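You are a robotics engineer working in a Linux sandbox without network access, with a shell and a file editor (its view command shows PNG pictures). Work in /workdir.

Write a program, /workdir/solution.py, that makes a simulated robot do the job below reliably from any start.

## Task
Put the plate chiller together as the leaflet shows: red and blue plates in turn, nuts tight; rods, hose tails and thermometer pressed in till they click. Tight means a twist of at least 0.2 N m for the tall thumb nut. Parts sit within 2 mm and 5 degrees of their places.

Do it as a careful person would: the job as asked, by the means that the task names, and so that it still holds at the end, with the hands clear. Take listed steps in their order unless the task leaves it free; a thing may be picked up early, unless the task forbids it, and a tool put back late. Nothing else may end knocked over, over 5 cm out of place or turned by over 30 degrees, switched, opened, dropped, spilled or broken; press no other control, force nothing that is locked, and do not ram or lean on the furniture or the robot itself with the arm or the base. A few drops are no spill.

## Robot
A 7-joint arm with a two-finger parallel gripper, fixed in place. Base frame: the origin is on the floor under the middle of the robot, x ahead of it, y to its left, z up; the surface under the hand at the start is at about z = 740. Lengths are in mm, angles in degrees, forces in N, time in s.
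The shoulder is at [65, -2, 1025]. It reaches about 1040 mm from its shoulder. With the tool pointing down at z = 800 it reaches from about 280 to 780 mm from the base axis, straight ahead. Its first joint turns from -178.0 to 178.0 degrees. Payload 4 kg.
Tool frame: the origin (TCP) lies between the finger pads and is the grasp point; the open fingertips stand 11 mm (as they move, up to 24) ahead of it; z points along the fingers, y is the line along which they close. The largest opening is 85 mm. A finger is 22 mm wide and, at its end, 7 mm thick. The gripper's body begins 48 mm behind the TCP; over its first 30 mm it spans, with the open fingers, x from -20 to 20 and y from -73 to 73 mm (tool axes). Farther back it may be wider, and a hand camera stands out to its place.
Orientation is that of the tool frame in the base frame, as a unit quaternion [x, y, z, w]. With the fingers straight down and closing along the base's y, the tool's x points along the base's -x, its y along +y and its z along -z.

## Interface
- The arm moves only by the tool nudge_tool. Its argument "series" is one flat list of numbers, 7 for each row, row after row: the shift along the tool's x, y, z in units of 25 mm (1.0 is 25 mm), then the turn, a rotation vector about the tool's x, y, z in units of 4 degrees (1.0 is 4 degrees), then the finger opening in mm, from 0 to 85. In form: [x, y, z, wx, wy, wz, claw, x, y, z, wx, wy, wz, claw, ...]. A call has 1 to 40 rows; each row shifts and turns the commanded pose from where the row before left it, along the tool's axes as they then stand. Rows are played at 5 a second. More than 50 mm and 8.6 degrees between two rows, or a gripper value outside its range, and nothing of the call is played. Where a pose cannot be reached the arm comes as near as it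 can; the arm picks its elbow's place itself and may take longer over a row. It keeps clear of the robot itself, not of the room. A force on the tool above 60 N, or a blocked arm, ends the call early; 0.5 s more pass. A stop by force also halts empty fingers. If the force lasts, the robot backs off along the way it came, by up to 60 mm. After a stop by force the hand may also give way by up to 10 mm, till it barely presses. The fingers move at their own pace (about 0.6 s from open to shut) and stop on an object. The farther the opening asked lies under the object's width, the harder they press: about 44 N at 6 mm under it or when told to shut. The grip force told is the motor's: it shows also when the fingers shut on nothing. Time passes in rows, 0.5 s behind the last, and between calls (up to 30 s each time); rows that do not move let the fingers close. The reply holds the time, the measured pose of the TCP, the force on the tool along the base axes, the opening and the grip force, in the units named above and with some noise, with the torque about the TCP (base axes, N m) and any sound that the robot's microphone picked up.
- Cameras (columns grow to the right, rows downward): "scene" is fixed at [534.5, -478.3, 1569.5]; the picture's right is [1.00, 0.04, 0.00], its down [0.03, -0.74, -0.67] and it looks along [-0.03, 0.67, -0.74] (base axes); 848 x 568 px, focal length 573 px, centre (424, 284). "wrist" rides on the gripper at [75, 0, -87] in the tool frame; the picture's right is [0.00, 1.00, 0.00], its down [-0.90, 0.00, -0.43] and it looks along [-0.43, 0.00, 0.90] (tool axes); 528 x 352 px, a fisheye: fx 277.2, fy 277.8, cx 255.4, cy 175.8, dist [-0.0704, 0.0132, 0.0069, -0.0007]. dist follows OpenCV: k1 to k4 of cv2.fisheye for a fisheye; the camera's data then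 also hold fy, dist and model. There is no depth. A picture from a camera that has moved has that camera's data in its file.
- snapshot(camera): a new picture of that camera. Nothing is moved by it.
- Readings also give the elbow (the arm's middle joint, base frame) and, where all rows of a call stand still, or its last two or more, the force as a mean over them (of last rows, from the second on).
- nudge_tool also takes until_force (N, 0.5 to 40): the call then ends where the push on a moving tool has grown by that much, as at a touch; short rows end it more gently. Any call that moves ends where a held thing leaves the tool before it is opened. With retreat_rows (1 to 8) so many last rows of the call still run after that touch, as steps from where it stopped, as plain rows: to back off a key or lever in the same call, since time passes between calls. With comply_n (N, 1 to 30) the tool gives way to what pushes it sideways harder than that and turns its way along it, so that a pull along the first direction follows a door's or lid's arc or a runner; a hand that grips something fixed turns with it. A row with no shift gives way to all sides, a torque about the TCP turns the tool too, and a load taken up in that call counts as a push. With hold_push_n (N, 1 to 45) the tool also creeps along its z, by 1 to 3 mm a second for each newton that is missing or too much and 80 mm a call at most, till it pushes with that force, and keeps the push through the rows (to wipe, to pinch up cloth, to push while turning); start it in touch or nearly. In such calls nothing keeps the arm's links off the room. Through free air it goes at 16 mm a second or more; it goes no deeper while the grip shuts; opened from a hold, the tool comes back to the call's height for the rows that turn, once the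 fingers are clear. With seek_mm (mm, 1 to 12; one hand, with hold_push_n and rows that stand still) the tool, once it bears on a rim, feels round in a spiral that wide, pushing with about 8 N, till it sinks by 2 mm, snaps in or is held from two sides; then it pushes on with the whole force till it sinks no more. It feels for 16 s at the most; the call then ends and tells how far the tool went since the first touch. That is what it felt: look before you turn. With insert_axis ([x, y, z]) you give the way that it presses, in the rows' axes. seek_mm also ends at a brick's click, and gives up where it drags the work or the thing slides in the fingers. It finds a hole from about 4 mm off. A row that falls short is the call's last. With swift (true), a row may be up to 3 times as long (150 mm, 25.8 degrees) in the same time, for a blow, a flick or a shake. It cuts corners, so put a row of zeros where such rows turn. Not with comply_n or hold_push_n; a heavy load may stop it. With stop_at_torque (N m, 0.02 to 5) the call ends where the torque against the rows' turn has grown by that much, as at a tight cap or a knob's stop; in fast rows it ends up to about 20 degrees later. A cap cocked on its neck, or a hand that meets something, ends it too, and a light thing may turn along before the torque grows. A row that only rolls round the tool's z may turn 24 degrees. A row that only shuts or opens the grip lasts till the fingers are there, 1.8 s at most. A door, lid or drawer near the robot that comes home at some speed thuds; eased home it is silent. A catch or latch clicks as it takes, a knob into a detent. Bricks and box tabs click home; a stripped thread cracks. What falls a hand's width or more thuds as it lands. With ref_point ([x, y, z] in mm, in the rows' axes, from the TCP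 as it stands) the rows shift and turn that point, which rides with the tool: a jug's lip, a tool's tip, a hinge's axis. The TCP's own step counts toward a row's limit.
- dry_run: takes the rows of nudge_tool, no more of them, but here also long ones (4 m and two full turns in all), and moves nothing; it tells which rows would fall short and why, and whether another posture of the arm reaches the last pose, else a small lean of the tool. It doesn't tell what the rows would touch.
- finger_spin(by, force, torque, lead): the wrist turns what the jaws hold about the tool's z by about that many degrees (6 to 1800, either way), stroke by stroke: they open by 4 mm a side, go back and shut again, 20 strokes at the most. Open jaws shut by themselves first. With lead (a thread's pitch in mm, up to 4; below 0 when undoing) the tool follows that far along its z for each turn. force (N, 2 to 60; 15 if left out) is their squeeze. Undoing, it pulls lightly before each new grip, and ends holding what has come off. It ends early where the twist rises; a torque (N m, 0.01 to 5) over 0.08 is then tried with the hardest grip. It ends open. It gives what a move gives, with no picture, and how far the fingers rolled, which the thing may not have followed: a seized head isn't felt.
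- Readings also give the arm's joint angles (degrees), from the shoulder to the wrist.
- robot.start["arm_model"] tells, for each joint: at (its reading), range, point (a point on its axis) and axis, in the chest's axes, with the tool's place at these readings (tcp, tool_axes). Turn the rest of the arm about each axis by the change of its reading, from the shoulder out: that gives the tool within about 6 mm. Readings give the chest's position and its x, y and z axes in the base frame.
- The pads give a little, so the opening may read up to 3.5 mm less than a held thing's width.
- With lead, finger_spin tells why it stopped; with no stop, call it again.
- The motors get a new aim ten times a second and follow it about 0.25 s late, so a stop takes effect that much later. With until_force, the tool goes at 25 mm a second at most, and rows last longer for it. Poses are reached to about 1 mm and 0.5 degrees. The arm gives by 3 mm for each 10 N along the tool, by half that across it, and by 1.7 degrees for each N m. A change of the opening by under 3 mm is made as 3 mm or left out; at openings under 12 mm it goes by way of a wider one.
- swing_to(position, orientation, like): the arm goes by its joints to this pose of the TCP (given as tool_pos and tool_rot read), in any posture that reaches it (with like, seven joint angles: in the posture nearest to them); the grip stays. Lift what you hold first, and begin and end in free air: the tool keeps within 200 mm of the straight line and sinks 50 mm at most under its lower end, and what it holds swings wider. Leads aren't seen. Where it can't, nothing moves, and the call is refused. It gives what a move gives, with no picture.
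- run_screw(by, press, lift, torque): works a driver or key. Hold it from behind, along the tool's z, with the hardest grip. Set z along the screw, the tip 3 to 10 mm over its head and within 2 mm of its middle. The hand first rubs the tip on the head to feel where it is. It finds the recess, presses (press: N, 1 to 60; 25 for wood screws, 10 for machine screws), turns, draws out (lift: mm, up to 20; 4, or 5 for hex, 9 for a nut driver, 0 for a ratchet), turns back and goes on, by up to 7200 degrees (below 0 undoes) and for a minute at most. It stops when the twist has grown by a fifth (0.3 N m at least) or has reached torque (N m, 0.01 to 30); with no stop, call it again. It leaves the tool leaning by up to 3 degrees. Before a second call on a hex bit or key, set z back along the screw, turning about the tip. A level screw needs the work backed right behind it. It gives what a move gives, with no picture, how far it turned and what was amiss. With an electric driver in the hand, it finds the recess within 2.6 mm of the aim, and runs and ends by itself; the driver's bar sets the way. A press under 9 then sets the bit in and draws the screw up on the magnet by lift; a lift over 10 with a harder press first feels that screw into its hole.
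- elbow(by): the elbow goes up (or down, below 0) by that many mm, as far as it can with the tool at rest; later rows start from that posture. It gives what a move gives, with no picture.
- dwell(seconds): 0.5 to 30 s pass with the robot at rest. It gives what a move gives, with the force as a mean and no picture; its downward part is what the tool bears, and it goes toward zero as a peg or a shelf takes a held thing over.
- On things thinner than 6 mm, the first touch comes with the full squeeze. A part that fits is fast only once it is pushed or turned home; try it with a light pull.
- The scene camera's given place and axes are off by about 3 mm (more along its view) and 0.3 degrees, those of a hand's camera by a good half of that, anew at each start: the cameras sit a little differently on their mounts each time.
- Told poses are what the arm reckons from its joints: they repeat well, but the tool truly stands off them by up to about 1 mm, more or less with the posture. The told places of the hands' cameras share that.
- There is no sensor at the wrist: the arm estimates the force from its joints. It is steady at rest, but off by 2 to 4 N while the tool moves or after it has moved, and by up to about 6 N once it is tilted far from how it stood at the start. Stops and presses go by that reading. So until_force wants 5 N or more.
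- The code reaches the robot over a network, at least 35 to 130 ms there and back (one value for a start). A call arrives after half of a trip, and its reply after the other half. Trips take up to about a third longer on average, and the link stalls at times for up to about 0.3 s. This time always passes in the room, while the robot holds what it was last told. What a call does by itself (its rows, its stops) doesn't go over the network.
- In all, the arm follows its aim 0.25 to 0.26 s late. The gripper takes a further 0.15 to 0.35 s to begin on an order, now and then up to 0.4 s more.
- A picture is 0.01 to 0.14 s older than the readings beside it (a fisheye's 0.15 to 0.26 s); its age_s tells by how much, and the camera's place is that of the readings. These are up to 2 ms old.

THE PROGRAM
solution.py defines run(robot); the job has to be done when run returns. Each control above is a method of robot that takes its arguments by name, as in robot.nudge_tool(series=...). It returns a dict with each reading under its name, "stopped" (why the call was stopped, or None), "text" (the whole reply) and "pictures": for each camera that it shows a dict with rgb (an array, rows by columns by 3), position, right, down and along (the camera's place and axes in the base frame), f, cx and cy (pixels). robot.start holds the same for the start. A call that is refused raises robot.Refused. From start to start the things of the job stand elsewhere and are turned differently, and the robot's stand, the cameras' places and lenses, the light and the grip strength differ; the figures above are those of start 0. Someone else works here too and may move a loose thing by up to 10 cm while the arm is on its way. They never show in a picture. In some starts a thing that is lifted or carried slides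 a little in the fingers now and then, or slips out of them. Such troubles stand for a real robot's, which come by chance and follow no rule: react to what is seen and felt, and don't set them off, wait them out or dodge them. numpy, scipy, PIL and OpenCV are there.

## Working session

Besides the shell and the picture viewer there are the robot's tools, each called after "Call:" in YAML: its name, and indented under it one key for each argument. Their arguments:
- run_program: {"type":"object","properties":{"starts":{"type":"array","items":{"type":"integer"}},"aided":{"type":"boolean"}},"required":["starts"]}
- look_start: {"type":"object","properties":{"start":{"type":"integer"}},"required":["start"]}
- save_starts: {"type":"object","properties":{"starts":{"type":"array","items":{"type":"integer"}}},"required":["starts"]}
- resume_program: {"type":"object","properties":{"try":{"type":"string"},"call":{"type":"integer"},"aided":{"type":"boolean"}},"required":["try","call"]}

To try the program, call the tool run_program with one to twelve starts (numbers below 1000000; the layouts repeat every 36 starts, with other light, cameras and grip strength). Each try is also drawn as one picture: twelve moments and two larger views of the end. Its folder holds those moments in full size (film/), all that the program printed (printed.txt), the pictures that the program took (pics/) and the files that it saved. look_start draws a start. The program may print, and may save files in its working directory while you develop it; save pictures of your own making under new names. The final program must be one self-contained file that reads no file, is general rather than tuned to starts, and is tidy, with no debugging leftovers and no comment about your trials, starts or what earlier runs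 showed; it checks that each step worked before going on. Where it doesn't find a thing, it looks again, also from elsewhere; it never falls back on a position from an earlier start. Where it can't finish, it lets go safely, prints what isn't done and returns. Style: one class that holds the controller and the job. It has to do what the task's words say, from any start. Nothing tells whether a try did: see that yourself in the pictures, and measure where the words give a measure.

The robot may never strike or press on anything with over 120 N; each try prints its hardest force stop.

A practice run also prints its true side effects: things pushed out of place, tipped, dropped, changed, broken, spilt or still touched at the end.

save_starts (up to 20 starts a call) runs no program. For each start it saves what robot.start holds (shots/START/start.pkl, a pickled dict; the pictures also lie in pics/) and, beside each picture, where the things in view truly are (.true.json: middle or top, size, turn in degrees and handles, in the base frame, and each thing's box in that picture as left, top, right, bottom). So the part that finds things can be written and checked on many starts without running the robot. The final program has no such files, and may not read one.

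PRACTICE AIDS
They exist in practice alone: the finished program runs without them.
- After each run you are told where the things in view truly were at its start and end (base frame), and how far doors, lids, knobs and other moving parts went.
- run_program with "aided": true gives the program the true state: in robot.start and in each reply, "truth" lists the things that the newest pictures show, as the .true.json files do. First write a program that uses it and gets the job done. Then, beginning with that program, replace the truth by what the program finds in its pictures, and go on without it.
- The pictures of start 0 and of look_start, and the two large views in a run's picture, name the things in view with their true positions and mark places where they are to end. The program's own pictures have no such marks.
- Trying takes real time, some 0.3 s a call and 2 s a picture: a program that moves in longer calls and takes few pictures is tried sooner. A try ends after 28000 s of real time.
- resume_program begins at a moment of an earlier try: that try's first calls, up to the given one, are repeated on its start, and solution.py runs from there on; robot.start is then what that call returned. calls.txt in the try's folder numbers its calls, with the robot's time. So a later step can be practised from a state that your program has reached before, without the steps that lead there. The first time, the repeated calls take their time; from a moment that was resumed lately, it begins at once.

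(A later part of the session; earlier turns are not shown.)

```bash
cd /workdir; f(){ grep -v "travel:\|swing:\|twist" runs/025_start$1/log.txt | awk '$1 ~ /^[0-9]/' | grep -v "look_at\|move:\|find_anywhere\|shut\|confirm.*base\|()$" | sed -n "/$2/,\$p" | sed -e 's/ \+/ /g' | grep -v "^ *[0-9.]* > .*touch'\]$" | cut -c1-130 | head -$3; }; echo == 35; f 35 FLIP 75; echo == 5;  f 5 "install (.thermo" 50
```

```text
== 35
 134.8 FLIP guide rod [577.3 176.6 744. ] y-75.0 t90.0 m0.91
 134.8 install ('rod', None)
 134.8 take guide rod [596.7 104.1 744. ] y-75.0 t90.0 m0.91 lean 40 open 24 cost 11.1
 157.1 confirm: #13 True guide rod [596.6 103.9 744. ] y-74.9 t90.0 m0.69
 160.7 feel: short 2.9 at [585.6 145.4 764.9] e[-0.2 1.5 2.4] (5.0, 3.0)
 163.3 take: open 7.5 F30 at [19.4 0. 43.9]
 174.0 sight_hold: #14 at [18.7 -0.1 43.2] m0.47 tilt 50.1
 177.5 feel: short 23.4 at [558.6 212.9 798.3] e[ 0.1 1.2 23.4] (6.0, 4.0)
 179.4 feel_hold: at [19.9 0. 43.6]
 181.3 line_up: miss [ -0.5 -0.3 -15.5]
 182.7 feel: short 13.5 at [566.3 205.2 798.3] e[ 0. 0.3 13.5] (7.0, 3.0)
 192.8 > [564.6 203. 789.8] F [1.4, -1.7, 2.5] g 8.2 ['the tool went since the first touch: [-1.6, -2.1, -8.3]', 'stopped in row 8
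 192.8 press: 10 [564.6 203. 789.8] F[1.4, -1.7, 2.5] clicked False
 201.6 feel: short 7.7 at [569.1 226.2 848.2] e[1.1 0.7 7.7] (7.0, 3.0)
 202.4 !! press_home the guide rod did not click [568.4 225.5 863.6] [ 23.5 42.8 -0.7 77.8 0.7 59.4 -118.2]
 204.5 take guide rod [568. 225.5 749.2] y135.0 t0.0 m0.47 lean 0 open 24 cost 0.1
 213.6 confirm: #16 True guide rod [571. 226.2 749.2] y135.0 t0.0 m0.38
 219.3 take: open 7.5 F30 at [-0.4 0. 62.2]
 229.5 feel: short 22.0 at [561.4 231.9 816.9] e[ 0.3 0.1 22. ] (6.0, 4.0)
 230.3 feel_hold: at [-0.4 -0. 61.9]
 232.0 line_up: miss [ -0.3 -0.3 -15. ]
 233.5 feel: short 13.6 at [568.6 224. 817. ] e[-0.7 -0.6 13.6] (7.0, 3.0)
 240.7 > [572. 225.2 810.5] F [1.9, 0.2, 2.3] g 7.5 ['the tool went since the first touch: [3.4, 1.0, -6.4]', 'stopped in row 8: i
 240.7 press: 10 [572. 225.2 810.5] F[1.9, 0.2, 2.3] clicked False
 242.9 feel: short 13.7 at [574.2 226.4 810.1] e[ 2.2 1.2 13.7] (22.0, 2.0)
 244.9 plan_turn: to [635.1 180.2 777.4] lean 55 width 8 cpu 28
 252.8 feel: short 7.5 at [636.6 180.2 781.9] e[1.5 0. 7.5] (5.0, 3.0)
 256.4 put_aside: [637.1 146.8 805.3]
 256.4 !! push_in the guide rod was upside down [637.1 146.8 805.3] [-32.6 74. -48.1 73.3 -10.3 53.3 107.3]
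 258.0 search guide rod [637.2 162.5 744. ] y-179.8 t90.0 m0.38
 285.7 search: #19 guide rod [641.6 153.9 743.3] y10.5 t86.8 m0.78
 285.7 take guide rod [641.6 153.9 743.3] y10.5 t86.8 m0.78 lean 35 open 24 cost 5.2
 298.9 confirm: #20 True guide rod [641.3 154.8 743.3] y10.5 t86.8 m0.66
 302.3 feel: short 3.0 at [641.4 195.2 765.9] e[0.5 0.9 2.9] (5.0, 3.0)
 304.8 take: open 7.5 F30 at [-19.9 0. 41.6]
 311.7 sight_hold: #21 at [-19.2 0.2 40.9] m0.69 tilt 52.8
 315.1 feel: short 25.0 at [575.3 216.3 798.3] e[ 0.5 -0. 25. ] (6.0, 4.0)
 317.0 feel_hold: at [-21.3 0.2 42.9]
 319.6 line_up: miss [ -0.5 -0.2 -15.5]
 321.2 feel: short 13.1 at [584.2 207.5 797.1] e[ 0.5 -0.4 13.1] (7.0, 3.0)
 338.4 > [585. 208. 793.6] F [-3.1, 2.6, 9.7] g 7.5 ['the tool went since the first touch: [0.7, 0.8, -3.5]']
 338.4 press: 10 [585. 208. 793.6] F[-3.1, 2.6, 9.7] clicked False
 338.4 !! push_in the guide rod does not find its hole [585. 208. 793.6] [ -4.5 79.9 -22.9 37.6 -19.8 98.3 128.6]
 343.8 sight_hold: #23 at [-22.7 0.1 43. ] m0.38 tilt 52.6
 347.7 feel: short 16.8 at [575.1 216. 793.8] e[-0.6 1.2 16.8] (6.0, 4.0)
 349.6 feel_hold: at [-19.2 0.2 39.8]
 351.3 line_up: miss [ 0.3 0.4 -14.8]
 352.8 feel: short 13.3 at [581.9 208.9 794.1] e[-0.5 0.4 13.3] (7.0, 3.0)
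 370.0 > [580.8 211.8 787.8] F [-5.5, -3.8, 7.8] g 7.5 ['the tool went since the first touch: [-1.3, 3.0, -6.0]']
 370.0 press: 10 [580.8 211.8 787.8] F[-5.5, -3.8, 7.8] clicked False
 372.1 plan_turn: to [659.6 151.7 767.3] lean 37 width 8 cpu 33
 383.0 feel: short 21.6 at [660.1 151.1 785.9] e[ 0.5 -0.6 21.6] (5.0, 3.0)
 386.4 put_aside: [655.2 174.7 817.9]
 386.4 !! push_in the guide rod was upside down [655.2 174.7 817.9] [45.4 67.7 35.8 52. 3. 76. 73.4]
 387.8 take guide rod [653. 186.2 744. ] y11.6 t90.0 m0.38 lean 40 open 24 cost 6.1
 400.7 confirm: #25 True guide rod [653.4 186.9 744. ] y11.7 t90.0 m0.54
 404.3 feel: short 3.7 at [662.9 144.8 765.7] e[ 1.1 -1.5 3.2] (5.0, 3.0)
 406.8 take: open 7.5 F30 at [-19.9 0. 45.5]
 418.3 sight_hold: #26 at [-19.6 -0.1 45.6] m0.70 tilt 49.9
 422.0 feel: short 21.4 at [577.2 216.6 798.1] e[-0.1 -0.6 21.4] (6.0, 4.0)
 423.8 feel_hold: at [-18.6 0. 45. ]
 425.7 line_up: miss [ -0.2 0.1 -15.7]
 427.5 feel: short 7.2 at [584.9 208.4 792.1] e[-0.7 -0. 7.2] (7.0, 3.0)
 428.9 plan_turn: to [405.4 403.6 766.9] lean 41 width 8 cpu 35
 439.9 feel: short 1.5 at [406.5 403. 765.4] e[ 1.1 -0.6 1.5] (5.0, 3.0)
 443.4 put_aside: [387.7 419.9 796.4]
 443.4 !! push_in the guide rod was upside down [387.7 419.9 796.4] [87.2 60.2 29.6 76.9 13.6 62.4 61.9]
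 446.8 END cpu 35
== 5
 415.0 install ('thermometer', None)
 415.0 plan_turn: to [526.3 -1.2 765.9] lean 12 width 44 cpu 38
 415.0 take thermometer [357.9 31.8 741.5] y84.8 t42.6 m0.45 lean 12 open 51 cost 19.4
 425.0 confirm: #28 True thermometer [359.1 30.4 741.5] y86.6 t42.6 m0.64
 428.1 !! take the fingers met something beside the thermometer [357.5 45.9 780.4] [ 14. 31.7 23.4 135.4 -58.7 28.3 -31.7]
 430.1 search thermometer [359.1 30.4 741.5] y86.6 t42.6 m0.64
 445.8 search: #30 thermometer [359. 31.2 741.5] y87.9 t42.6 m0.58
 445.8 plan_turn: to [542.1 -4.8 765.9] lean 12 width 44 cpu 52
 445.8 take thermometer [359. 31.2 741.5] y87.9 t42.6 m0.58 lean 12 open 51 cost 20.5
 464.3 confirm: #31 True thermometer [358.9 31. 741.5] y87.5 t42.6 m0.65
 467.6 !! take the fingers met something beside the thermometer [357.2 46.1 780.4] [-17.2 32.3 -17.8 134.1 -10.2 15. 99.2]
 469.5 search thermometer [358.9 31. 741.5] y87.5 t42.6 m0.65
 515.8 search: #36 thermometer [358.8 31.1 741.5] y87.1 t42.6 m0.69
 515.8 plan_turn: to [539.7 2.8 770.6] lean 0 width 42 cpu 72
 515.8 take thermometer [358.8 31.1 741.5] y87.1 t42.6 m0.69 lean 0 open 58 cost 6.7
 539.6 confirm: #37 True thermometer [358.6 31. 741.5] y86.4 t42.6 m0.56
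 544.9 !! send the thermometer slipped out of the fingers [356.7 46.2 790.1] [ 13.8 27.9 6.9 132.9 -9.6 19.7 30.6]
 548.0 search thermometer [349.1 42.1 749.4] y80.7 t27.1 m0.56
 636.0 search: #45 thermometer [369.7 26. 763.7] y28.3 t91.4 m0.55
 636.0 plan_turn: to [518.3 0.3 767.1] lean 0 width 44 cpu 119
 636.0 take thermometer [369.7 26. 763.7] y28.3 t91.4 m0.55 lean 0 open 54 cost 13.3
 665.8 confirm: #46 True thermometer [370.2 25.7 763.7] y28.3 t91.4 m0.50
 672.4 take: open 42.9 F55 at [31.8 0. 3.4]
 678.9 feel: short 2.8 at [518.9 -0. 766.9] e[ 0.6 -0.3 2.8] (5.0, 3.0)
 682.2 search thermometer [545.9 -0.7 741.5] y106.3 t42.6 m0.50
 697.5 search: #48 thermometer [550.4 0.2 761.8] y89.6 t89.1 m0.55
 697.5 plan_turn: to [ 583.7 -102. 764.3] lean 47 width 44 cpu 134
 697.5 take thermometer [550.4 0.2 761.8] y89.6 t89.1 m0.55 lean 0 open 60 cost 0.0
 719.9 confirm: #49 True thermometer [550.2 -0.1 761.8] y88.8 t89.1 m0.58
 726.3 take: open 42.9 F54 at [23.4 0. 5.5]
 732.2 feel: short 1.3 at [ 583.8 -102.1 762.6] e[ 0.1 -0.1 1.3] (5.0, 3.0)
 735.7 take thermometer [590.1 -91.8 741.5] y167.5 t42.6 m0.58 lean 43 open 60 cost 6.5
 746.1 confirm: #50 True thermometer [590. -91.8 741.5] y168.0 t42.6 m0.58
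 751.5 take: open 43.7 F55 at [-0.8 -0. 35.7]
 760.4 sight_hold: #51 at [ 0.3 -0.4 36.9] m0.75 tilt 0.2
 760.4 confirm: #51 True pressure plate [465.7 196.3 740. ] y86.6 t0.0 m0.70
 762.4 line_up: miss [ 0.1 -0.7 -21. ]
 764.2 feel: short 14.1 at [466. 196.2 799.5] e[-0.5 0.1 14.1] (7.0, 3.0)
 767.1 feel: short 14.2 at [466. 196. 792.6] e[-0.5 -0.1 14.2] (22.0, 2.0)
 775.5 feel: short 6.6 at [465.1 196.6 808.9] e[-0.6 0.3 6.6] (7.0, 3.0)
 779.0 feel: short 24.1 at [465.2 196.6 808.4] e[-0.5 0.3 24.1] (25.0, 1.0)
 784.5 feel: short 19.3 at [466. 196.9 803.6] e[ 0.3 0.6 19.3] (40.0, 1.0)
 785.2 press_home: clicked True
 785.2 install: done cpu 135 wall 1445
 789.5 END cpu 135
```

```bash
cd /workdir; ls; ls dev dev/src; wc -l dev/src/*; cp -r dev/src dev/src_025
```

```text
dev
geo.py
mont.py
pics
rect.py
runs
shots
solution.py
start0
v
dev:
__pycache__
_t.py
ba.py
base.py
build.sh
cam.py
cases.py
chiller.py
core.py
ctl.py
devwrap.py
ed.py
found.pk
layouts.pk
mk.sh
off.py
plans.py
src
src_015
src_016
src_017
src_018
src_019
src_020
src_022
stock.py
t1.py
t_survey.py
vw.py

dev/src:
10_head.py
20_init.py
30_see.py
40_look.py
50_grip.py
60_job.py
   397 dev/src/10_head.py
   245 dev/src/20_init.py
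   309 dev/src/30_see.py
   321 dev/src/40_look.py
   420 dev/src/50_grip.py
   313 dev/src/60_job.py
  2005 total
```

```bash
cd /workdir; cat dev/src/60_job.py
```

```text
    # ---- Putting together

    def seat_pose(self, holder, place, turned):
        """The tool's pose that has the held part upright at a place on the holder."""
        axes = holder.axes @ yawed(turned) @ self.held_axes.T
        return point_of(holder, *place) - axes @ self.held_at, axes

    def line_up(self, holder, place, entry):
        """Brings the held part to just over where it enters, by sight; gives the tool's pose with the part seated."""
        part = self.held
        self.seat = thing(part.kind, point_of(holder, *place), holder.axes)
        for _ in range(4):
            ways = []
            for turned in range(0, 360, 180 if part.kind in BOXES else 10):
                pos, axes = self.seat_pose(holder, place, turned)
                joints = self.posture(pos, axes)
                if joints is not None:
                    room = 10 if part.kind == 'plate' else self.room(pos, axes, self.opening + 10)
                    ways.append((abs(joints[6]) / 40 - min(room, 10), turned))
            if not ways:
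                raise RuntimeError('the chiller is out of reach')
            turned = min(ways)[1]
            pos, axes = self.seat_pose(holder, place, turned)
            over = max(entry + 24, (CARRY_HEIGHT if part.kind in BOXES else 0) - point_of(holder, *place)[2])
            self.travel(pos + over * UP, axes)
            view = self.look()
            if part.kind != 'rod' or self.held_axes[2, 2] > -0.9:
                self.sight_hold(view)
            if self.sight_chiller(view) and angle_between(part.axes[:, 2], UP) < 6:
                if part.kind == 'rod':
                    self.feel_hold(0.87 * np.array(place))
                pos, axes = self.seat_pose(holder, place, turned)
                self.move(pos + (entry + 8) * UP, axes, 10)
                miss = (point_of(holder, *place) - part.pos) * [1, 1, 0]
                self.move(self.aim + miss - 4 * UP)
                return self.aim * [1, 1, 0] + pos[2] * UP
        raise RuntimeError(f'the {name_of(part.kind, part.colour)} does not line up with its place')

    def feel_hold(self, place):
        """Measures how far the rod stands out of the fingers by touching the base with it, and the rest by sight."""
        spot, rod = point_of(self.base, *place[:2], 15), self.held
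        self.move(self.aim + (spot - rod.pos) * [1, 1, 0], step=10)
        if self.feel(self.aim + spot - rod.pos - 22 * UP, 6.0, 4.0) < 2:
            raise RuntimeError('the guide rod does not touch the base')
        rod.pos[2] = spot[2]
        self.hold(rod)
        self.move(self.pos + 8 * UP, step=10)
        if self.held_axes[2, 2] > -0.9:
            view, trial = self.look(), copy(rod)
            if self.fit(trial, [view], (3, 3, 0, 2, 2, 0), (8, 5, 3, 2, 2)) > LEAST_MATCH['rod']:
                rod.pos, rod.axes = trial.pos, trial.axes
                self.hold(rod)

    def bear_down(self, force, **options):
        self.press(force, insert_axis=(-UP @ self.aim_axes).tolist(), **options)

    def leave(self, part, holder, place, spare=12):
        """Lets go of a part that is in its place, and lifts the hand clear of it."""
        self.jaws(self.opening + spare)
        turned = heading(part.axes[:, 0] @ holder.axes)
        part.pos, part.axes = point_of(holder, *place), holder.axes @ yawed(180 * round(turned / 180))
        part.fixed = True

    def check_seat(self, part):
        """Makes sure that a picture shows the part level, in its place and at its height on the chiller."""
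        view = self.look()
        self.sight_chiller(view)
        trial = thing(part.kind, part.pos, part.axes, part.colour)
        self.fit(trial, [view], (1.5, 1.5, 4, 2, 2, 1) if part.kind in BOXES else (1, 1, 2, 0, 0, 0))
        slack = 1 if part.kind in BOXES else 1.6
        if (trial.match < LEAST_MATCH[part.kind] / slack or abs(trial.pos[2] - part.pos[2]) > 3 * slack
                or level_distance(trial.pos, part.pos) > 2.5 * slack or angle_between(trial.axes[:, 2], UP) > 3):
            part.fixed = part.seen = False
            raise RuntimeError(f'the {name_of(part.kind, part.colour)} does not lie right on the chiller')

    def stack_plate(self, level):
        part, place = self.held, (0, 0, 15 + PLATE_PITCH * level)
        seated = self.line_up(self.base, place, 79 - place[2])
        tips = part.pos[2] - (self.pos[2] - fingertip(self.opening))
        if self.feel(seated + max(-1, tips + 1.5) * UP, 8.0) > 6:
            raise RuntimeError('the gasket plate does not go down the rods')
        self.leave(part, self.base, place, 10)
        self.rise()

    def lay_cover(self):
        part, place = self.held, (0, 0, 15 + PLATE_PITCH * 8)
        seated = self.line_up(self.base, place, 83 - place[2])
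        if self.feel(seated - 2 * UP, 12.0) > 10:
            self.bear_down(14, seek_mm=4)
            if self.feel(np.r_[self.aim[:2], seated[2] - 2], 12.0) > 10:
                raise RuntimeError('the pressure plate does not go over the studs')
        self.leave(part, self.base, place)
        self.rise(CARRY_HEIGHT + 50)

    def push_in(self, holder, place):
        """Pushes the held rod, hose tail or thermometer into its hole; a rod that is upside down is laid aside."""
        part, entry = self.held, ENTRY[self.held.kind]
        seated = self.line_up(holder, place, entry)
        self.clicked = False
        if self.feel(seated - 2 * UP, 7.0, 3.0) > entry - 1 and not self.clicked:
            self.bear_down(10, seek_mm=4)
        if not self.clicked and self.pos[2] - seated[2] < entry - 2 and self.held_axes[2, 2] < -0.9:
            self.feel(np.r_[self.aim[:2], seated[2] - 9], 22.0, 2.0)
        short = 0 if self.clicked else self.pos[2] - seated[2]
        if short > 0.55 * entry or not self.clicked and level_distance(self.pos, seated) > 6.5:
            raise RuntimeError(f'the {name_of(part.kind, part.colour)} does not find its hole')
        if short > WRONG_END and part.kind == 'rod':
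            self.rise()
            swap_ends(part)
            self.hold(part)
            self.put_aside()
            raise RuntimeError('the guide rod was upside down')
        self.move(np.r_[self.aim[:2], self.pos[2]])
        self.leave(part, holder, place)
        self.rise(surface(part)[:, 2].max() + entry + 30)

    def press_home(self, part):
        """Presses on top of a part that has not clicked yet with shut fingers; the grip's friction is often too low."""
        if self.clicked:
            return
        top, entry = np.r_[part.pos[:2], surface(part)[:, 2].max() + fingertip(0)], ENTRY[part.kind]
        self.jaws(0)
        self.move(top + (entry + 3) * UP, turn(-lean_of(self.aim_axes)) @ self.aim_axes, 10)
        self.feel(top - 2 * UP, 7.0, 3.0)
        in_doubt = part.kind == 'rod' and self.held_axes[2, 2] > -0.9 and self.pos[2] - top[2] > WRONG_END
        for force in (25.0, 40.0, 45.0):
            if self.clicked or in_doubt or self.pos[2] < top[2] - 4 or level_distance(self.pos, top) > 5:
                break
            if force > 40:
                self.bear_down(force)
            else:
                self.feel(top - 20 * UP, force, 1.0)
        proud, aside = self.pos[2] - top[2], level_distance(self.pos, top)
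        self.move(top + (entry + 10) * UP)
        if not self.clicked and (abs(proud) > 1.5 or aside > 5):
            part.pos = part.pos + max(proud, 0) * UP
            part.fixed, part.seen, part.stays = False, in_doubt, in_doubt
            raise RuntimeError(f'the {name_of(part.kind, part.colour)} did not click')

    def set_nut(self, stud):
        part, place = self.held, (*stud, 65.3)
        seated = self.line_up(self.base, place, 83 - place[2])
        if self.feel(seated - 2 * UP, 6.0, 3.0) > 9:
            self.bear_down(9, seek_mm=4)
            if self.feel(np.r_[self.aim[:2], seated[2] - 2], 6.0, 3.0) > 9:
                raise RuntimeError('the thumb nut does not go over its stud')
        self.leave(part, self.base, place, 9)
        self.rise(TABLE + 126)

    def grip_nut(self, place):
        """Winds the wrist back for a stroke and shuts the fingers on the knob."""
        self.roll(self.joints[6] - STROKE / 2)
        self.move(place)
        self.jaws(0)
        if not 21 < self.opening < 28:
            raise RuntimeError('the fingers missed the thumb nut')
        self.move(place - 1.2 * UP)

    def run_down(self, nut):
        """Screws a nut down to just above the pressure plate, and notes what twist is read while it runs free."""
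        place = self.fingers_on(nut)
        while nut.screwed < FREE_RUN:
            self.grip_nut(place)
            self.roll(STROKE)
            self.idle_twists.append(self.reply['moment'][2])
            self.end_stroke(nut)
        self.fingers_off()

    def tighten(self, nut):
        """Gives a nut one stroke; it is tight if the twist rises or the pads ride over the knob's ribs, twice over."""
        self.grip_nut(self.fingers_on(nut))
        signs = 0
        for step in range(9):
            if signs < 2:
                before = self.opening
                self.roll(STROKE / 9)
                signs += (self.reply['moment'][2] - np.median(self.idle_twists) > TIGHT
                          or step > 0 and self.opening > before + 0.2)
        self.end_stroke(nut)
        self.fingers_off()
        return signs == 2

    def end_stroke(self, nut):
        self.jaws(34)
        nut.screwed += STROKE
        nut.pos = np.r_[nut.pos[:2], max(nut.pos[2] - THREAD_PITCH * STROKE / 360, self.cover.pos[2] + 9)]

    def fingers_off(self):
        self.rise(TABLE + 126)
        self.roll(self.joints[6] - 20)

    def fingers_on(self, nut):
        """Brings the open fingers round the nut's knob, just above the sockets; gives the tool's place."""
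        for _ in range(3):
            over = np.r_[nut.pos[:2], TABLE + 126]
            self.travel(over, facing(heading(over - self.shoulder) + np.clip(self.joints[6], -120, 120)), 36)
            if self.sight_chiller(self.look()):
                place = np.r_[nut.pos[:2], TABLE + 77.7 + fingertip(25)]
                self.move(np.r_[place[:2], self.aim[2] - 4])
                if self.feel(place) < 3:
                    return place
                self.rise()
        raise RuntimeError('the fingers do not get round the thumb nut')

    def attempt(self, step, tries=3):
        """Does a step, and again from a raised hand if it goes amiss."""
        for left in reversed(range(tries)):
            try:
                return step()
            except (RuntimeError, ValueError, self.robot.Refused) as problem:
                if not left:
                    raise
                print(f'Trying again: {problem}.')
                self.back_off()

    def fell_into_place(self, part):
        """Whether a part that needs no pressing lies just where it was being brought."""
        if self.seat is None or part.kind not in ('plate', 'cover', 'nut'):
            return False
        x, y, z = (part.pos - self.seat.pos) @ self.seat.axes
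        askew = abs(wrap(heading(part.axes[:, 0] @ self.seat.axes), 180)) if part.kind in BOXES else 0
        return np.hypot(x, y) < 1.8 and abs(z) < 2.5 and max(askew, angle_between(part.axes[:, 2], UP)) < 2.5

    def install(self, kind, colour, put_in_place):
        """Fetches a part, puts it in its place and makes sure of it, again if it is lost or does not go in; gives it."""
        def step():
            nonlocal part
            if self.held is None and not (part and part.fixed):
                for part in filter(self.fell_into_place, self.loose(kind, colour)):
                    part.pos, part.axes, part.fixed = self.seat.pos, self.seat.axes, True
                    return part
                self.fetch(kind, colour)
            if self.held is not None:
                part = self.held
                put_in_place()
            (self.press_home if kind in ENTRY else self.check_seat)(part)
            return part

        self.seat = part = None
        return self.attempt(step, 12)

    def back_off(self):
        """Opens fingers that hold nothing, and lifts the hand."""
        if self.held is None and self.reply['gripper_force'] > 5:
            self.jaws(self.opening + 12)
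        height = np.clip(self.aim[2] + 15, CARRY_HEIGHT + 40, max(self.aim[2], CARRY_HEIGHT + 120))
        self.glide([self.eased(np.r_[self.aim[:2], height], self.aim_axes)], 15)

    def fit_rods(self):
        for hole in ROD_HOLES:
            self.install('rod', None, lambda: self.push_in(self.base, (*hole, 3.5)))

    def fit_plates(self):
        for level in range(8):
            self.install('plate', ('red', 'blue')[level % 2], lambda: self.stack_plate(level))

    def fit_cover(self):
        self.install('cover', None, self.lay_cover)

    def fit_nuts(self):
        """All nuts are run down first and then tightened crosswise by turns, so that the pressure plate stays level."""
        nuts = []
        for stud in STUDS:
            nuts.append(self.install('nut', None, lambda: self.set_nut(stud)))
            self.attempt(lambda: self.run_down(nuts[-1]))
        for _ in range(3):
            slack = nuts
            for _ in range(10):
                slack = [nut for nut in slack if not self.attempt(lambda: self.tighten(nut))]
            if slack:
                raise RuntimeError('a thumb nut does not get tight')

    def fit_tails(self):
        def push_tail():
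            seated = [part.pos for part in self.parts if part.kind == 'tail' and part.fixed]
            free = [socket for socket in SOCKETS[self.held.colour]
                    if all(level_distance(point_of(self.cover, *socket, 0), pos) > 10 for pos in seated)]
            self.push_in(self.cover, (*free[-1], 13))

        self.attempt(self.sight_cover)
        for _ in range(4):
            self.install('tail', None, push_tail)

    def fit_thermometer(self):
        self.install('thermometer', None, lambda: self.push_in(self.cover, (0, 0, 10.5)))

    def let_go(self):
        """Sets down whatever is still in the hand, and lifts the hand clear."""
        self.back_off()
        if self.held is not None:
            self.put_aside()
        self.rise(TABLE + 220)

    def run(self):
        steps = [('finding the kit', lambda: self.attempt(self.survey)), ('guide rods', self.fit_rods),
                 ('gasket plates', self.fit_plates), ('pressure plate', self.fit_cover), ('thumb nuts', self.fit_nuts),
                 ('hose tails', self.fit_tails), ('thermometer', self.fit_thermometer)]
        try:
            while steps:
                steps[0][1]()
                steps.pop(0)
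            print('The plate chiller is put together.')
        except Exception as problem:
            print(f'Stopped: {problem}. Not done:', ', '.join(name for name, _ in steps))
        try:
            self.attempt(self.let_go)
        except Exception as problem:
            print(f'The hand could not be cleared: {problem}.')


def run(robot):
    ChillerAssembly(robot).run()
```

```bash
cd /workdir; cat dev/src/10_head.py
```

```text
"""Puts the plate chiller together: rods, gasket plates, pressure plate, nuts, hose tails, thermometer."""
from copy import copy
from functools import lru_cache
from itertools import islice, product
from types import SimpleNamespace

import cv2
import numpy as np
from scipy.ndimage import gaussian_filter, map_coordinates
from scipy.spatial.distance import cdist
from scipy.spatial.transform import Rotation

TABLE = 740.0
UP = np.array([0.0, 0.0, 1.0])
UPPER_ARM, FOREARM, WRIST_TO_TCP = 420.8, 314.4, 309.5
SHORTEST_SPAN, LONGEST_SPAN = 250.0, 726.0
CARRY_HEIGHT = 838.0
CAMERA_AT = np.array([75.0, 0.0, -88.0])
MAST = (-55, 165)

# The kit, in each part's own frame: mm, z up from its lower end. "cover" is the pressure plate,
# "back" a gasket plate that lies upside down, "foot" the sheet on which the leaflet stands.
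PLATES, PLATE_WIDTH = ('plate', 'back'), 56
ROD_HOLES = [(-84, 0), (84, 0)]
STUDS = [(-44, -42), (44, 42), (-44, 42), (44, -42)]
SOCKETS = {'red': [(-64, -14.5), (64, 14.5)], 'blue': [(-64, 14.5), (64, -14.5)]}
WIDE_HOLES = [(x, -29.5) for x in (-66, -22, 22, 66)]
BLOCK_HOLES = {'rod': [(-66, 28.5, 14), (66, 28.5, 14)], 'thermometer': [(x, y, 8) for x, y in [(0, 28.5)] + WIDE_HOLES]}
RACK_PITCH, RACK_TOP = 86.0, TABLE + 14
KIT = [('cover', None, 1), ('base', None, 1), ('block', None, 1), ('plate', 'red', 4), ('plate', 'blue', 4), ('rod', None, 2),
       ('tail', 'red', 2), ('tail', 'blue', 2), ('thermometer', None, 1), ('nut', None, 4)]
PLATE_PITCH, THREAD_PITCH = 4.2, 1.25
# How deep the parts that click go into their holes; a rod's wrong end stays higher than this over its seat.
ENTRY, WRONG_END = {'rod': 11.5, 'tail': 12, 'thermometer': 17.5}, 3.4
# Degrees of one stroke on a nut and till a nut meets the pressure plate; the twist that counts as tight.
STROKE, FREE_RUN, TIGHT = 216, 1400, 0.3
GASKET = [(-44, 26.2), (72, 26.2), (75.5, 23), (75.5, 7), (72, 3.8), (59, 2.5), (56.5, -1), (49, -23), (44, -26.2)]

# Boxes: x, y, half length, half width, bottom, top.
BOXES = {
    'base': [(0, 0, 100, 56, 0, 15)],
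    'block': [(0, 0, 82, 48, 0, 26.3)],
    'plate': [(0, 0, 91, 28, 0, 2.3), (0, 0, 76.5, 27.5, 2.3, 4.2)],
    'back': [(0, 0, 91, 28, 0, 4.2)],
    'cover': [(0, 0, 97, 28, 0, 10), (-44, 0, 13, 55, 0, 10), (44, 0, 13, 55, 0, 10)],
    'rack': [(x, 0, 6, 165, 0, 14) for x in (-50, 50)] + [(0, y, 44, 6, 0, 10) for y in (-86, 86)],
    'leaflet': [(0, 1.5, 213, 1.5, 0, 302)],
    'foot': [(0, 98, 213, 100, 0, 1)],
}
# Round pieces: x, y, bottom, top, radius.
ROUNDS = {
    'base': [(x, y, 15, 83, 4) for x, y in STUDS],
    'cover': [(x, y, 10, 25, 10.5) for x, y in SOCKETS['red'] + SOCKETS['blue']] + [(0, 0, 10, 28, 7)],
    'rod': [(0, 0, 0, 11.5, 3), (0, 0, 11.5, 66, 4), (0, 0, 66, 71, 3.1), (0, 0, 71, 75, 2)],
    'nut': [(0, 0, 0, 17, 7), (0, 0, 17, 27, 12.7)],
    'tail': [(0, 0, 0, 12.5, 5.4), (0, 0, 12.5, 27.8, 8.9), (0, 0, 27.8, 50.8, 6.1)],
    'thermometer': [(0, 0, 0, 19.7, 2.25), (0, 0, 19.7, 29.8, 22.1)],
}
# Holes and painted circles: x, y, z, radius, the shade that is stronger inside.
CIRCLES = {
    'base': [(x, y, 15, 3.2, 'dark') for x, y in ROD_HOLES],
    'block': [(x, y, 26.3, 6.5, 'dark') for x, y in WIDE_HOLES],
    'back': [(x, y, 4.2, 6.5, 'any') for x, y in SOCKETS['red'] + SOCKETS['blue']],
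    'cover': ([(x, y, 24, 6.6, 'dark') for x, y in SOCKETS['red'] + SOCKETS['blue']] + [(0, 0, 28, 7, 'any')]
              + [(x, y, 10, 4.9, 'any') for x, y in STUDS + ROD_HOLES]),
    'nut': [(0, 0, 27, 4.2, 'dark'), (0, 0, 0, 4.2, 'dark')],
    'tail': [(0, 0, 50.8, 4, 'dark'), (0, 0, 0, 3.5, 'dark')],
    'thermometer': [(0, 0, 29.8, 19.9, 'light')],
}
# How a part can lie: the tilt of its z, and the place along z that shows best from above.
RESTS = {
    'base': [(0, 15)], 'block': [(0, 25)], 'cover': [(0, 8)], 'plate': [(0, 3)], 'back': [(0, 4)], 'rod': [(90, 37)],
    'nut': [(0, 27), (72, 18), (90, 18), (180, 17)], 'tail': [(90, 25), (0, 25), (180, 25)],
    'thermometer': [(42.6, 28), (180, 20)],
}
# Least score of the shape seen from above, and least share of its lines, for a part to count as seen.
LEAST_SCORE = {'base': 0.4, 'block': 0.4, 'cover': 0.45, 'plate': 0.2, 'back': 0.4, 'rod': 0.2, 'nut': 0.3, 'tail': 0.5,
               'thermometer': 0.3}
LEAST_MATCH = {'base': 0.35, 'block': 0.35, 'cover': 0.35, 'plate': 0.33, 'back': 0.35, 'rod': 0.31, 'nut': 0.33,
               'tail': 0.33, 'thermometer': 0.33}
# Gripped along its z: the width there, the deepest and the shallowest place for the fingertips, the most slant.
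END_GRIPS = {'rod': (8, 39, 51, 0), 'plate': (56, -11.5, 2.5, 0), 'cover': (14, 11.5, 17.5, 16), 'nut': (25.5, 3, 21, 16),
             'tail': (13, 29, 37, 0), 'thermometer': (44, 10, 22, 16)}
# Gripped from aside: the width and the place along z, the best first.
SIDE_GRIPS = {'rod': [(8, 34), (8, 50), (8, 16)], 'nut': [(25.5, 22), (14, 5)], 'tail': [(18, 21), (13, 42), (12.4, 0)],
              'thermometer': [(44, 23.5)]}
# Tilts at which a part may be set down to be gripped anew, the most helpful first.
SET_DOWN_TILTS = {'rod': (90,), 'nut': (0, 85), 'tail': (0, 90), 'thermometer': (42.6, 70)}
# How far a held part may be from where it is thought: along and about x, y and z.
HOLD_DOUBT = {'rod': (1, 1, 2, 2, 2, 0), 'plate': (1, 1, 3, 1.5, 1.5, 0.5), 'cover': (1, 1, 3, 1, 1, 1.5),
              'nut': (0.3, 0.3, 2, 0, 0, 0), 'tail': (0.3, 0.3, 2, 0, 0, 0), 'thermometer': (2, 2, 3, 1, 1, 0)}
NAMES = {'rod': 'guide rod', 'plate': 'gasket plate', 'back': 'gasket plate', 'cover': 'pressure plate',
         'nut': 'thumb nut', 'tail': 'hose tail'}
SHADES = {'base': 'grey', 'block': 'wood', 'cover': 'grey', 'back': 'grey', 'rod': 'wood', 'nut': 'grey', 'thermometer': 'grey'}
# The shade that gives a lost part away, where it is not the part's colour; the things that show the same shade, and those
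# on which a finer test tells the two apart.
TINTS = {'rod': 'wood', 'back': 'grey', 'cover': 'red', 'nut': 'grey', 'thermometer': 'grey'}
ALIKE = {'red': ('leaflet', 'cover'), 'blue': ('leaflet', 'cover'), 'wood': ('leaflet', 'rod'),
         'grey': ('leaflet', 'foot', 'cover', 'base', 'plate', 'rod', 'nut', 'thermometer')}
SIMILAR = {'red': ('cover',), 'blue': ('cover',), 'grey': ('cover',), 'wood': ('block', 'rack')}
BLIND, PLAIN, SIMILAR_GROUND = 0, 1, 2


def turn(vector):
    """Rotation matrix of a rotation vector in degrees."""
    return cv2.Rodrigues(np.radians(np.asarray(vector, float)))[0]


def turn_vector(matrix):
    """Rotation vector, in degrees, of a rotation matrix."""
    return np.degrees(Rotation.from_matrix(matrix).as_rotvec())


def turn_between(a, b):
    """The shortest rotation vector from one direction to another."""
    return unit(np.cross(a, b)) * angle_between(a, b)


def lean_of(axes):
    """Rotation vector by which a tool with these axes leans away from pointing straight down."""
    return turn_between(-UP, axes[:, 2])


def yawed(angle):
    return turn([0, 0, angle])


def heading(vector):
    return np.degrees(np.arctan2(vector[1], vector[0]))


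def wrap(angle, period=360.0):
    return (angle + period / 2) % period - period / 2


def unit(vector):
    return vector / (np.linalg.norm(vector, axis=-1, keepdims=True) + 1e-9)


def angle_between(a, b):
    return np.degrees(np.arccos(np.clip(unit(a) @ unit(b), -1, 1)))


def level_distance(a, b):
    return np.hypot(a[0] - b[0], a[1] - b[1])


def facing(yaw, tilt=0.0):
    """Tool axes: fingers down, camera side towards yaw, fingers leaning that way by tilt."""
    return yawed(yaw) @ np.diag([1.0, -1.0, -1.0]) @ turn([0, tilt, 0])


def fingertip(opening):
    """How far the fingertips stand ahead of the TCP."""
    return np.sqrt(57.15 ** 2 - (opening / 2 - 5.5) ** 2) - 32.85


def thing(kind, pos, axes, colour=None):
    return SimpleNamespace(kind=kind, pos=np.array(pos, float), axes=axes, colour=colour, fixed=False, seen=True,
                           stays=False, match=0.0, score=0.0, misses=0, searches=0, screwed=0.0, set_downs=[])


def point_of(part, *local):
    return part.pos + part.axes @ np.array(local, float)


def slant_in(tool, part):
    """The angle, about the line along which the fingers close, from the fingers to the part's z."""
    x, _, z = part.axes[:, 2] @ tool
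    return np.degrees(np.arctan2(x, z))


def name_of(kind, colour=None):
    return ' '.join(filter(None, [colour, NAMES.get(kind, kind)]))


def box_points(low, high, spacing):
    """Points on the faces of a box."""
    grid = np.array(list(product(*(np.linspace(a, b, 2 + int(abs(b - a) / spacing)) for a, b in zip(low, high)))))
    return grid[((grid == grid.min(0)) | (grid == grid.max(0))).any(1)]


def plane(window, height, cell):
    x, y = np.meshgrid(np.arange(window[0], window[2], cell), np.arange(window[1], window[3], cell))
    return np.stack([x, y, np.full_like(x, height)], -1)


def around(place, half):
    return np.r_[place[:2] - half, place[:2] + half]


def circle_points(x, y, z, radius, count):
    angle = np.linspace(0, 2 * np.pi, count, endpoint=False)
    return np.stack([x + radius * np.cos(angle), y + radius * np.sin(angle), np.full(count, float(z))], 1)


@lru_cache(None)
def pieces(kind):
    """Surface points of each convex piece of a part."""
    boxes = [box_points((x - a, y - b, low), (x + a, y + b, high), 12) for x, y, a, b, low, high in BOXES.get(kind, [])]
    return boxes + [np.concatenate([circle_points(x, y, z, r, 16) for z in np.linspace(low, high, 4)])
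                    for x, y, low, high, r in ROUNDS.get(kind, [])]


def surface(part):
    return np.concatenate(pieces(part.kind)) @ part.axes.T + part.pos


def middle(kind):
    points = np.concatenate(pieces(kind))
    return (points.min(0) + points.max(0)) / 2


def centre(part):
    return point_of(part, *middle(part.kind))


def swap_ends(part):
    part.pos, part.axes = point_of(part, *2 * middle(part.kind)), part.axes @ turn([180, 0, 0])


def spaced(finds, order):
    """The finds in that order, without those at the place of an earlier one."""
    result = []
    for find in sorted(finds, key=order):
        if all(level_distance(centre(find), centre(other)) > (50 if find.kind in BOXES else 18) for other in result):
            result.append(find)
    return result


def is_certain(find):
    return find.score > 0.33 or find.score > 0.18 and find.match > 0.45


def resting(kind, place, axes, support, colour=None, anchor=None):
    """A part with its middle (or the anchor on its z) over the place and its lowest point on the support's height."""
    part = thing(kind, np.r_[place[:2], 0] - axes @ (middle(kind) if anchor is None else anchor * UP), axes, colour)
    part.pos[2] += support - surface(part)[:, 2].min()
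    return part


def at_rest(part):
    """The pose that a part takes when it is let go just over the table."""
    tilt = angle_between(part.axes[:, 2], UP)
    change = min((rest - tilt for rest, _ in RESTS[part.kind]), key=abs)
    return resting(part.kind, centre(part), turn(change * unit(np.cross(UP, part.axes[:, 2]))) @ part.axes, TABLE, part.colour)


def gap(points, part):
    """Distance of each point from the part, below zero inside it."""
    x, y, z = np.moveaxis((points - part.pos) @ part.axes, -1, 0)
    result = np.full(x.shape, np.inf)
    for cx, cy, a, b, low, high in BOXES.get(part.kind, []):
        result = np.minimum(result, np.maximum.reduce([abs(x - cx) - a, abs(y - cy) - b, low - z, z - high]))
    for cx, cy, low, high, r in ROUNDS.get(part.kind, []):
        result = np.minimum(result, np.maximum.reduce([np.hypot(x - cx, y - cy) - r, low - z, z - high]))
    return result


@lru_cache(None)
def hand_pieces(opening):
    """Surface points of fingers, links, body, camera and wrist in the tool frame."""
    side, tip = opening / 2, fingertip(opening)
    links = [(11, 3.6, (side + 3.6, tip - 3.6), (side + 3.6, tip - 34)),
             (13.5, 6.5, (side + 9, tip - 40), (side + 25.5, tip - 51)),
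             (19.5, 6, (side + 7.5, tip - 44.5), (13.2, -77.5)),
             (12, 6, (side + 25.5, tip - 51), (60, -65 - 0.28 * opening))]
    result = []
    for (width, radius, start, end), sign in product(links, (-1, 1)):
        span = np.subtract(end, start)
        bar = box_points((-width, -radius, -radius), (width, np.linalg.norm(span) + radius, radius), 7)
        result.append((bar @ turn([heading(span), 0, 0]).T + [0, *start]) * [1, sign, 1])
    body = [((-30, -38, -80), (30, 38, -63)), ((-38, -40, -150), (38, 40, -80)), ((-56, -20, -122), (-38, 20, -80)),
            ((-45, -45, -320), (70, 45, -150))]
    camera = box_points((-30, -17, -32), (15, 17, 0), 15) @ turn([0, -25.5, 0]).T + CAMERA_AT
    return result + [box_points(low, high, 18) for low, high in body] + [camera]


def hand_points(pos, axes, opening):
    return np.concatenate(hand_pieces(round(opening))) @ axes.T + pos


def camera_pose(view, mount):
    """The camera's place and axes: as told, put right by how it really sits on its mount."""
    return view.eye + view.lens @ mount[:3], view.lens @ turn(mount[3:])


def project(view, mount, points):
    """Pixel (column, row) of each point in a picture of the wrist's fisheye."""
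    eye, axes = camera_pose(view, mount)
    x, y, z = np.moveaxis((points - eye) @ axes, -1, 0)
    radius = np.hypot(x, y) + 1e-9
    angle = np.arctan2(radius, z)
    bent = angle * np.polyval([*view.dist[::-1], 1], np.minimum(angle, 1.2) ** 2) / radius
    return np.stack([view.cx + view.fx * bent * x, view.cy + view.fy * bent * y], -1)


def sample(image, pixels, outside=0.0):
    return map_coordinates(image, [pixels[..., 1], pixels[..., 0]], order=1, cval=outside)


def shades(rgb, table):
    """How much each pixel looks like each material, judged against the table's colour."""
    tone = np.log(cv2.GaussianBlur(rgb.astype(np.float32), (0, 0), 0.7) + 8)
    u, v = tone[..., 0] - tone[..., 1] - table[0], tone[..., 2] - tone[..., 1] - table[1]
    solid = np.clip((np.hypot(u, v) - 0.03) / 0.11, 0, 1)
    maps = {'red': (u + 1.2 * np.minimum(v - 0.1, 0) - 0.22) / 0.4, 'blue': (v - u - 0.1) / 0.4,
            'wood': np.minimum(-0.02 - v, u - 0.1) / 0.1, 'brass': np.minimum(-0.2 - v, 0.3 - abs(u - 0.35)) / 0.15,
            'table': 1 - solid, 'grey': np.minimum(solid, 2 - np.hypot(u - 0.14, v - 0.13) / 0.09)}
    maps = {name: np.clip(value, 0, 1).astype(np.float32) for name, value in maps.items()}
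    light = np.exp(tone.mean(-1) - table[2])
    maps.update(light=light, dark=-light, redness=np.float32(u + np.minimum(v, 0)), blueness=np.float32(v - u),
                u=np.float32(u), v=np.float32(v))
    return maps


def outline(part, eye):
    """The part's lines that face the eye, in its own frame: points, directions, shade and whether it is a cord."""
    eye = (eye - part.pos) @ part.axes
    lines = []

    def straight(a, b, shade='any', cord=False):
        a, b = np.array(a, float), np.array(b, float)
        count = int(np.clip(np.linalg.norm(b - a) / 3, 2, 24))
        lines.append((a + np.outer((np.arange(count) + 0.5) / count, b - a), np.tile(unit(b - a), (count, 1)), shade, cord))

    def ring(x, y, z, radius, shade='any', cord=False):
        points = circle_points(x, y, z, radius, int(np.clip(2.5 * radius, 16, 40)))
        lines.append((points, np.cross(UP, points - [x, y, z]) / radius * np.sign(eye[2] - z), shade, cord))

    if part.kind == 'plate':
        side = 1 if part.colour == 'red' else -1
        loop = [(turned * x, turned * side * y, 3.5) for turned in (1, -1) for x, y in GASKET]
        for a, b in zip(loop, np.roll(loop, -1, 0)):
            straight(a, b, part.colour + 'ness', True)
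        for x in (-1, 1):
            ring(64 * x, -14.5 * x * side, 3.5, 9, part.colour + 'ness', True)
    elif part.kind == 'leaflet':
        corners = [(-213, 0, 200), (-213, 0, 0), (213, 0, 0), (213, 0, 200)]
        for a, b in zip(corners, corners[1:]):
            straight(a, b)
    else:
        for x, y, a, b, low, high in BOXES.get(part.kind, []):
            corners = np.array([(x - a, y - b), (x + a, y - b), (x + a, y + b), (x - a, y + b)], float)
            for start, end in zip(corners, np.roll(corners, -1, 0)):
                near = (eye[:2] - start) @ [end[1] - start[1], start[0] - end[0]] > 0
                z = low if near and part.kind != 'base' else high
                straight((*start, z), (*end, z))
                outer = gap(lines[-1][0] * [1, 1, 0] + (low + high) / 2 * UP, thing(part.kind, 0, np.eye(3))) > -0.1
                lines[-1] = (lines[-1][0][outer], lines[-1][1][outer], 'any', False)
    for x, y, low, high, radius in ROUNDS.get(part.kind, []) if part.kind != 'cover' else []:
        spread = np.degrees(np.arccos(min(1, radius / level_distance(eye, (x, y)))))
        for side in (-spread, spread):
            flank = [x, y, 0] + yawed(heading(eye - [x, y, 0]) + side) @ [radius, 0, 0]
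            straight(flank + low * UP, flank + high * UP)
        for z in {'base': [], 'rod': {0, 75} & {low, high}, 'thermometer': {low, high} if low else []}.get(part.kind, [low, high]):
            ring(x, y, z, radius)
    for circle in CIRCLES.get(part.kind, []):
        ring(*circle)
    return lines


@lru_cache(None)
def probes(kind, colour):
    """Points from a part's middle: where its tint shows, just beside that, and on its surface."""
    part, body = thing(kind, 0, np.eye(3), colour), np.concatenate(pieces(kind))
    cloud = np.random.default_rng(0).uniform(body.min(0) - 10, body.max(0) + 10, (6000, 3))
    if kind == 'back':
        cloud[:, 2] = middle(kind)[2]
    if kind == 'plate':
        inside = np.concatenate([line[0] for line in outline(part, UP)])[::2]
    elif kind == 'cover':
        inside = np.concatenate([circle_points(x, y, z, 9, 16) for x, y in SOCKETS['red'] for z in (18, 24)])
    else:
        inside = cloud[gap(cloud, part) < 0]
    away = cdist(cloud, inside).min(1) if kind in BOXES else gap(cloud, part) + 3
    beside = cloud[(away > 6) & (away < 11)]
    return [points - middle(kind) for points in (inside[:90], beside[:90], body[::1 + len(body) // 90])]


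def stencil(part, cell):
    """Weights, seen from above, that score a shade inside the part's footprint against the rim around it."""
    half = int((np.abs(surface(part)[:, :2]).max() + 14) / cell)

    def drawn(points):
        return np.int32(np.round(16 * ((points @ part.axes.T + part.pos)[:, :2] / cell + half)))

    inside = np.zeros((2 * half + 1,) * 2, np.uint8)
    if part.kind == 'plate':
        for points, *_ in outline(part, part.pos + UP):
            cv2.polylines(inside, [drawn(points)], False, 1, max(1, round(4 / cell)), shift=4)
    else:
        for points in pieces(part.kind)[part.kind == 'thermometer':]:
            cv2.fillConvexPoly(inside, cv2.convexHull(drawn(points)), 1, shift=4)
    away = cv2.distanceTransform(1 - inside, cv2.DIST_L2, 3) * cell
    rim = (away > 2.5) & (away < 10)
    return np.float32(inside / inside.sum() - rim / rim.sum())
```

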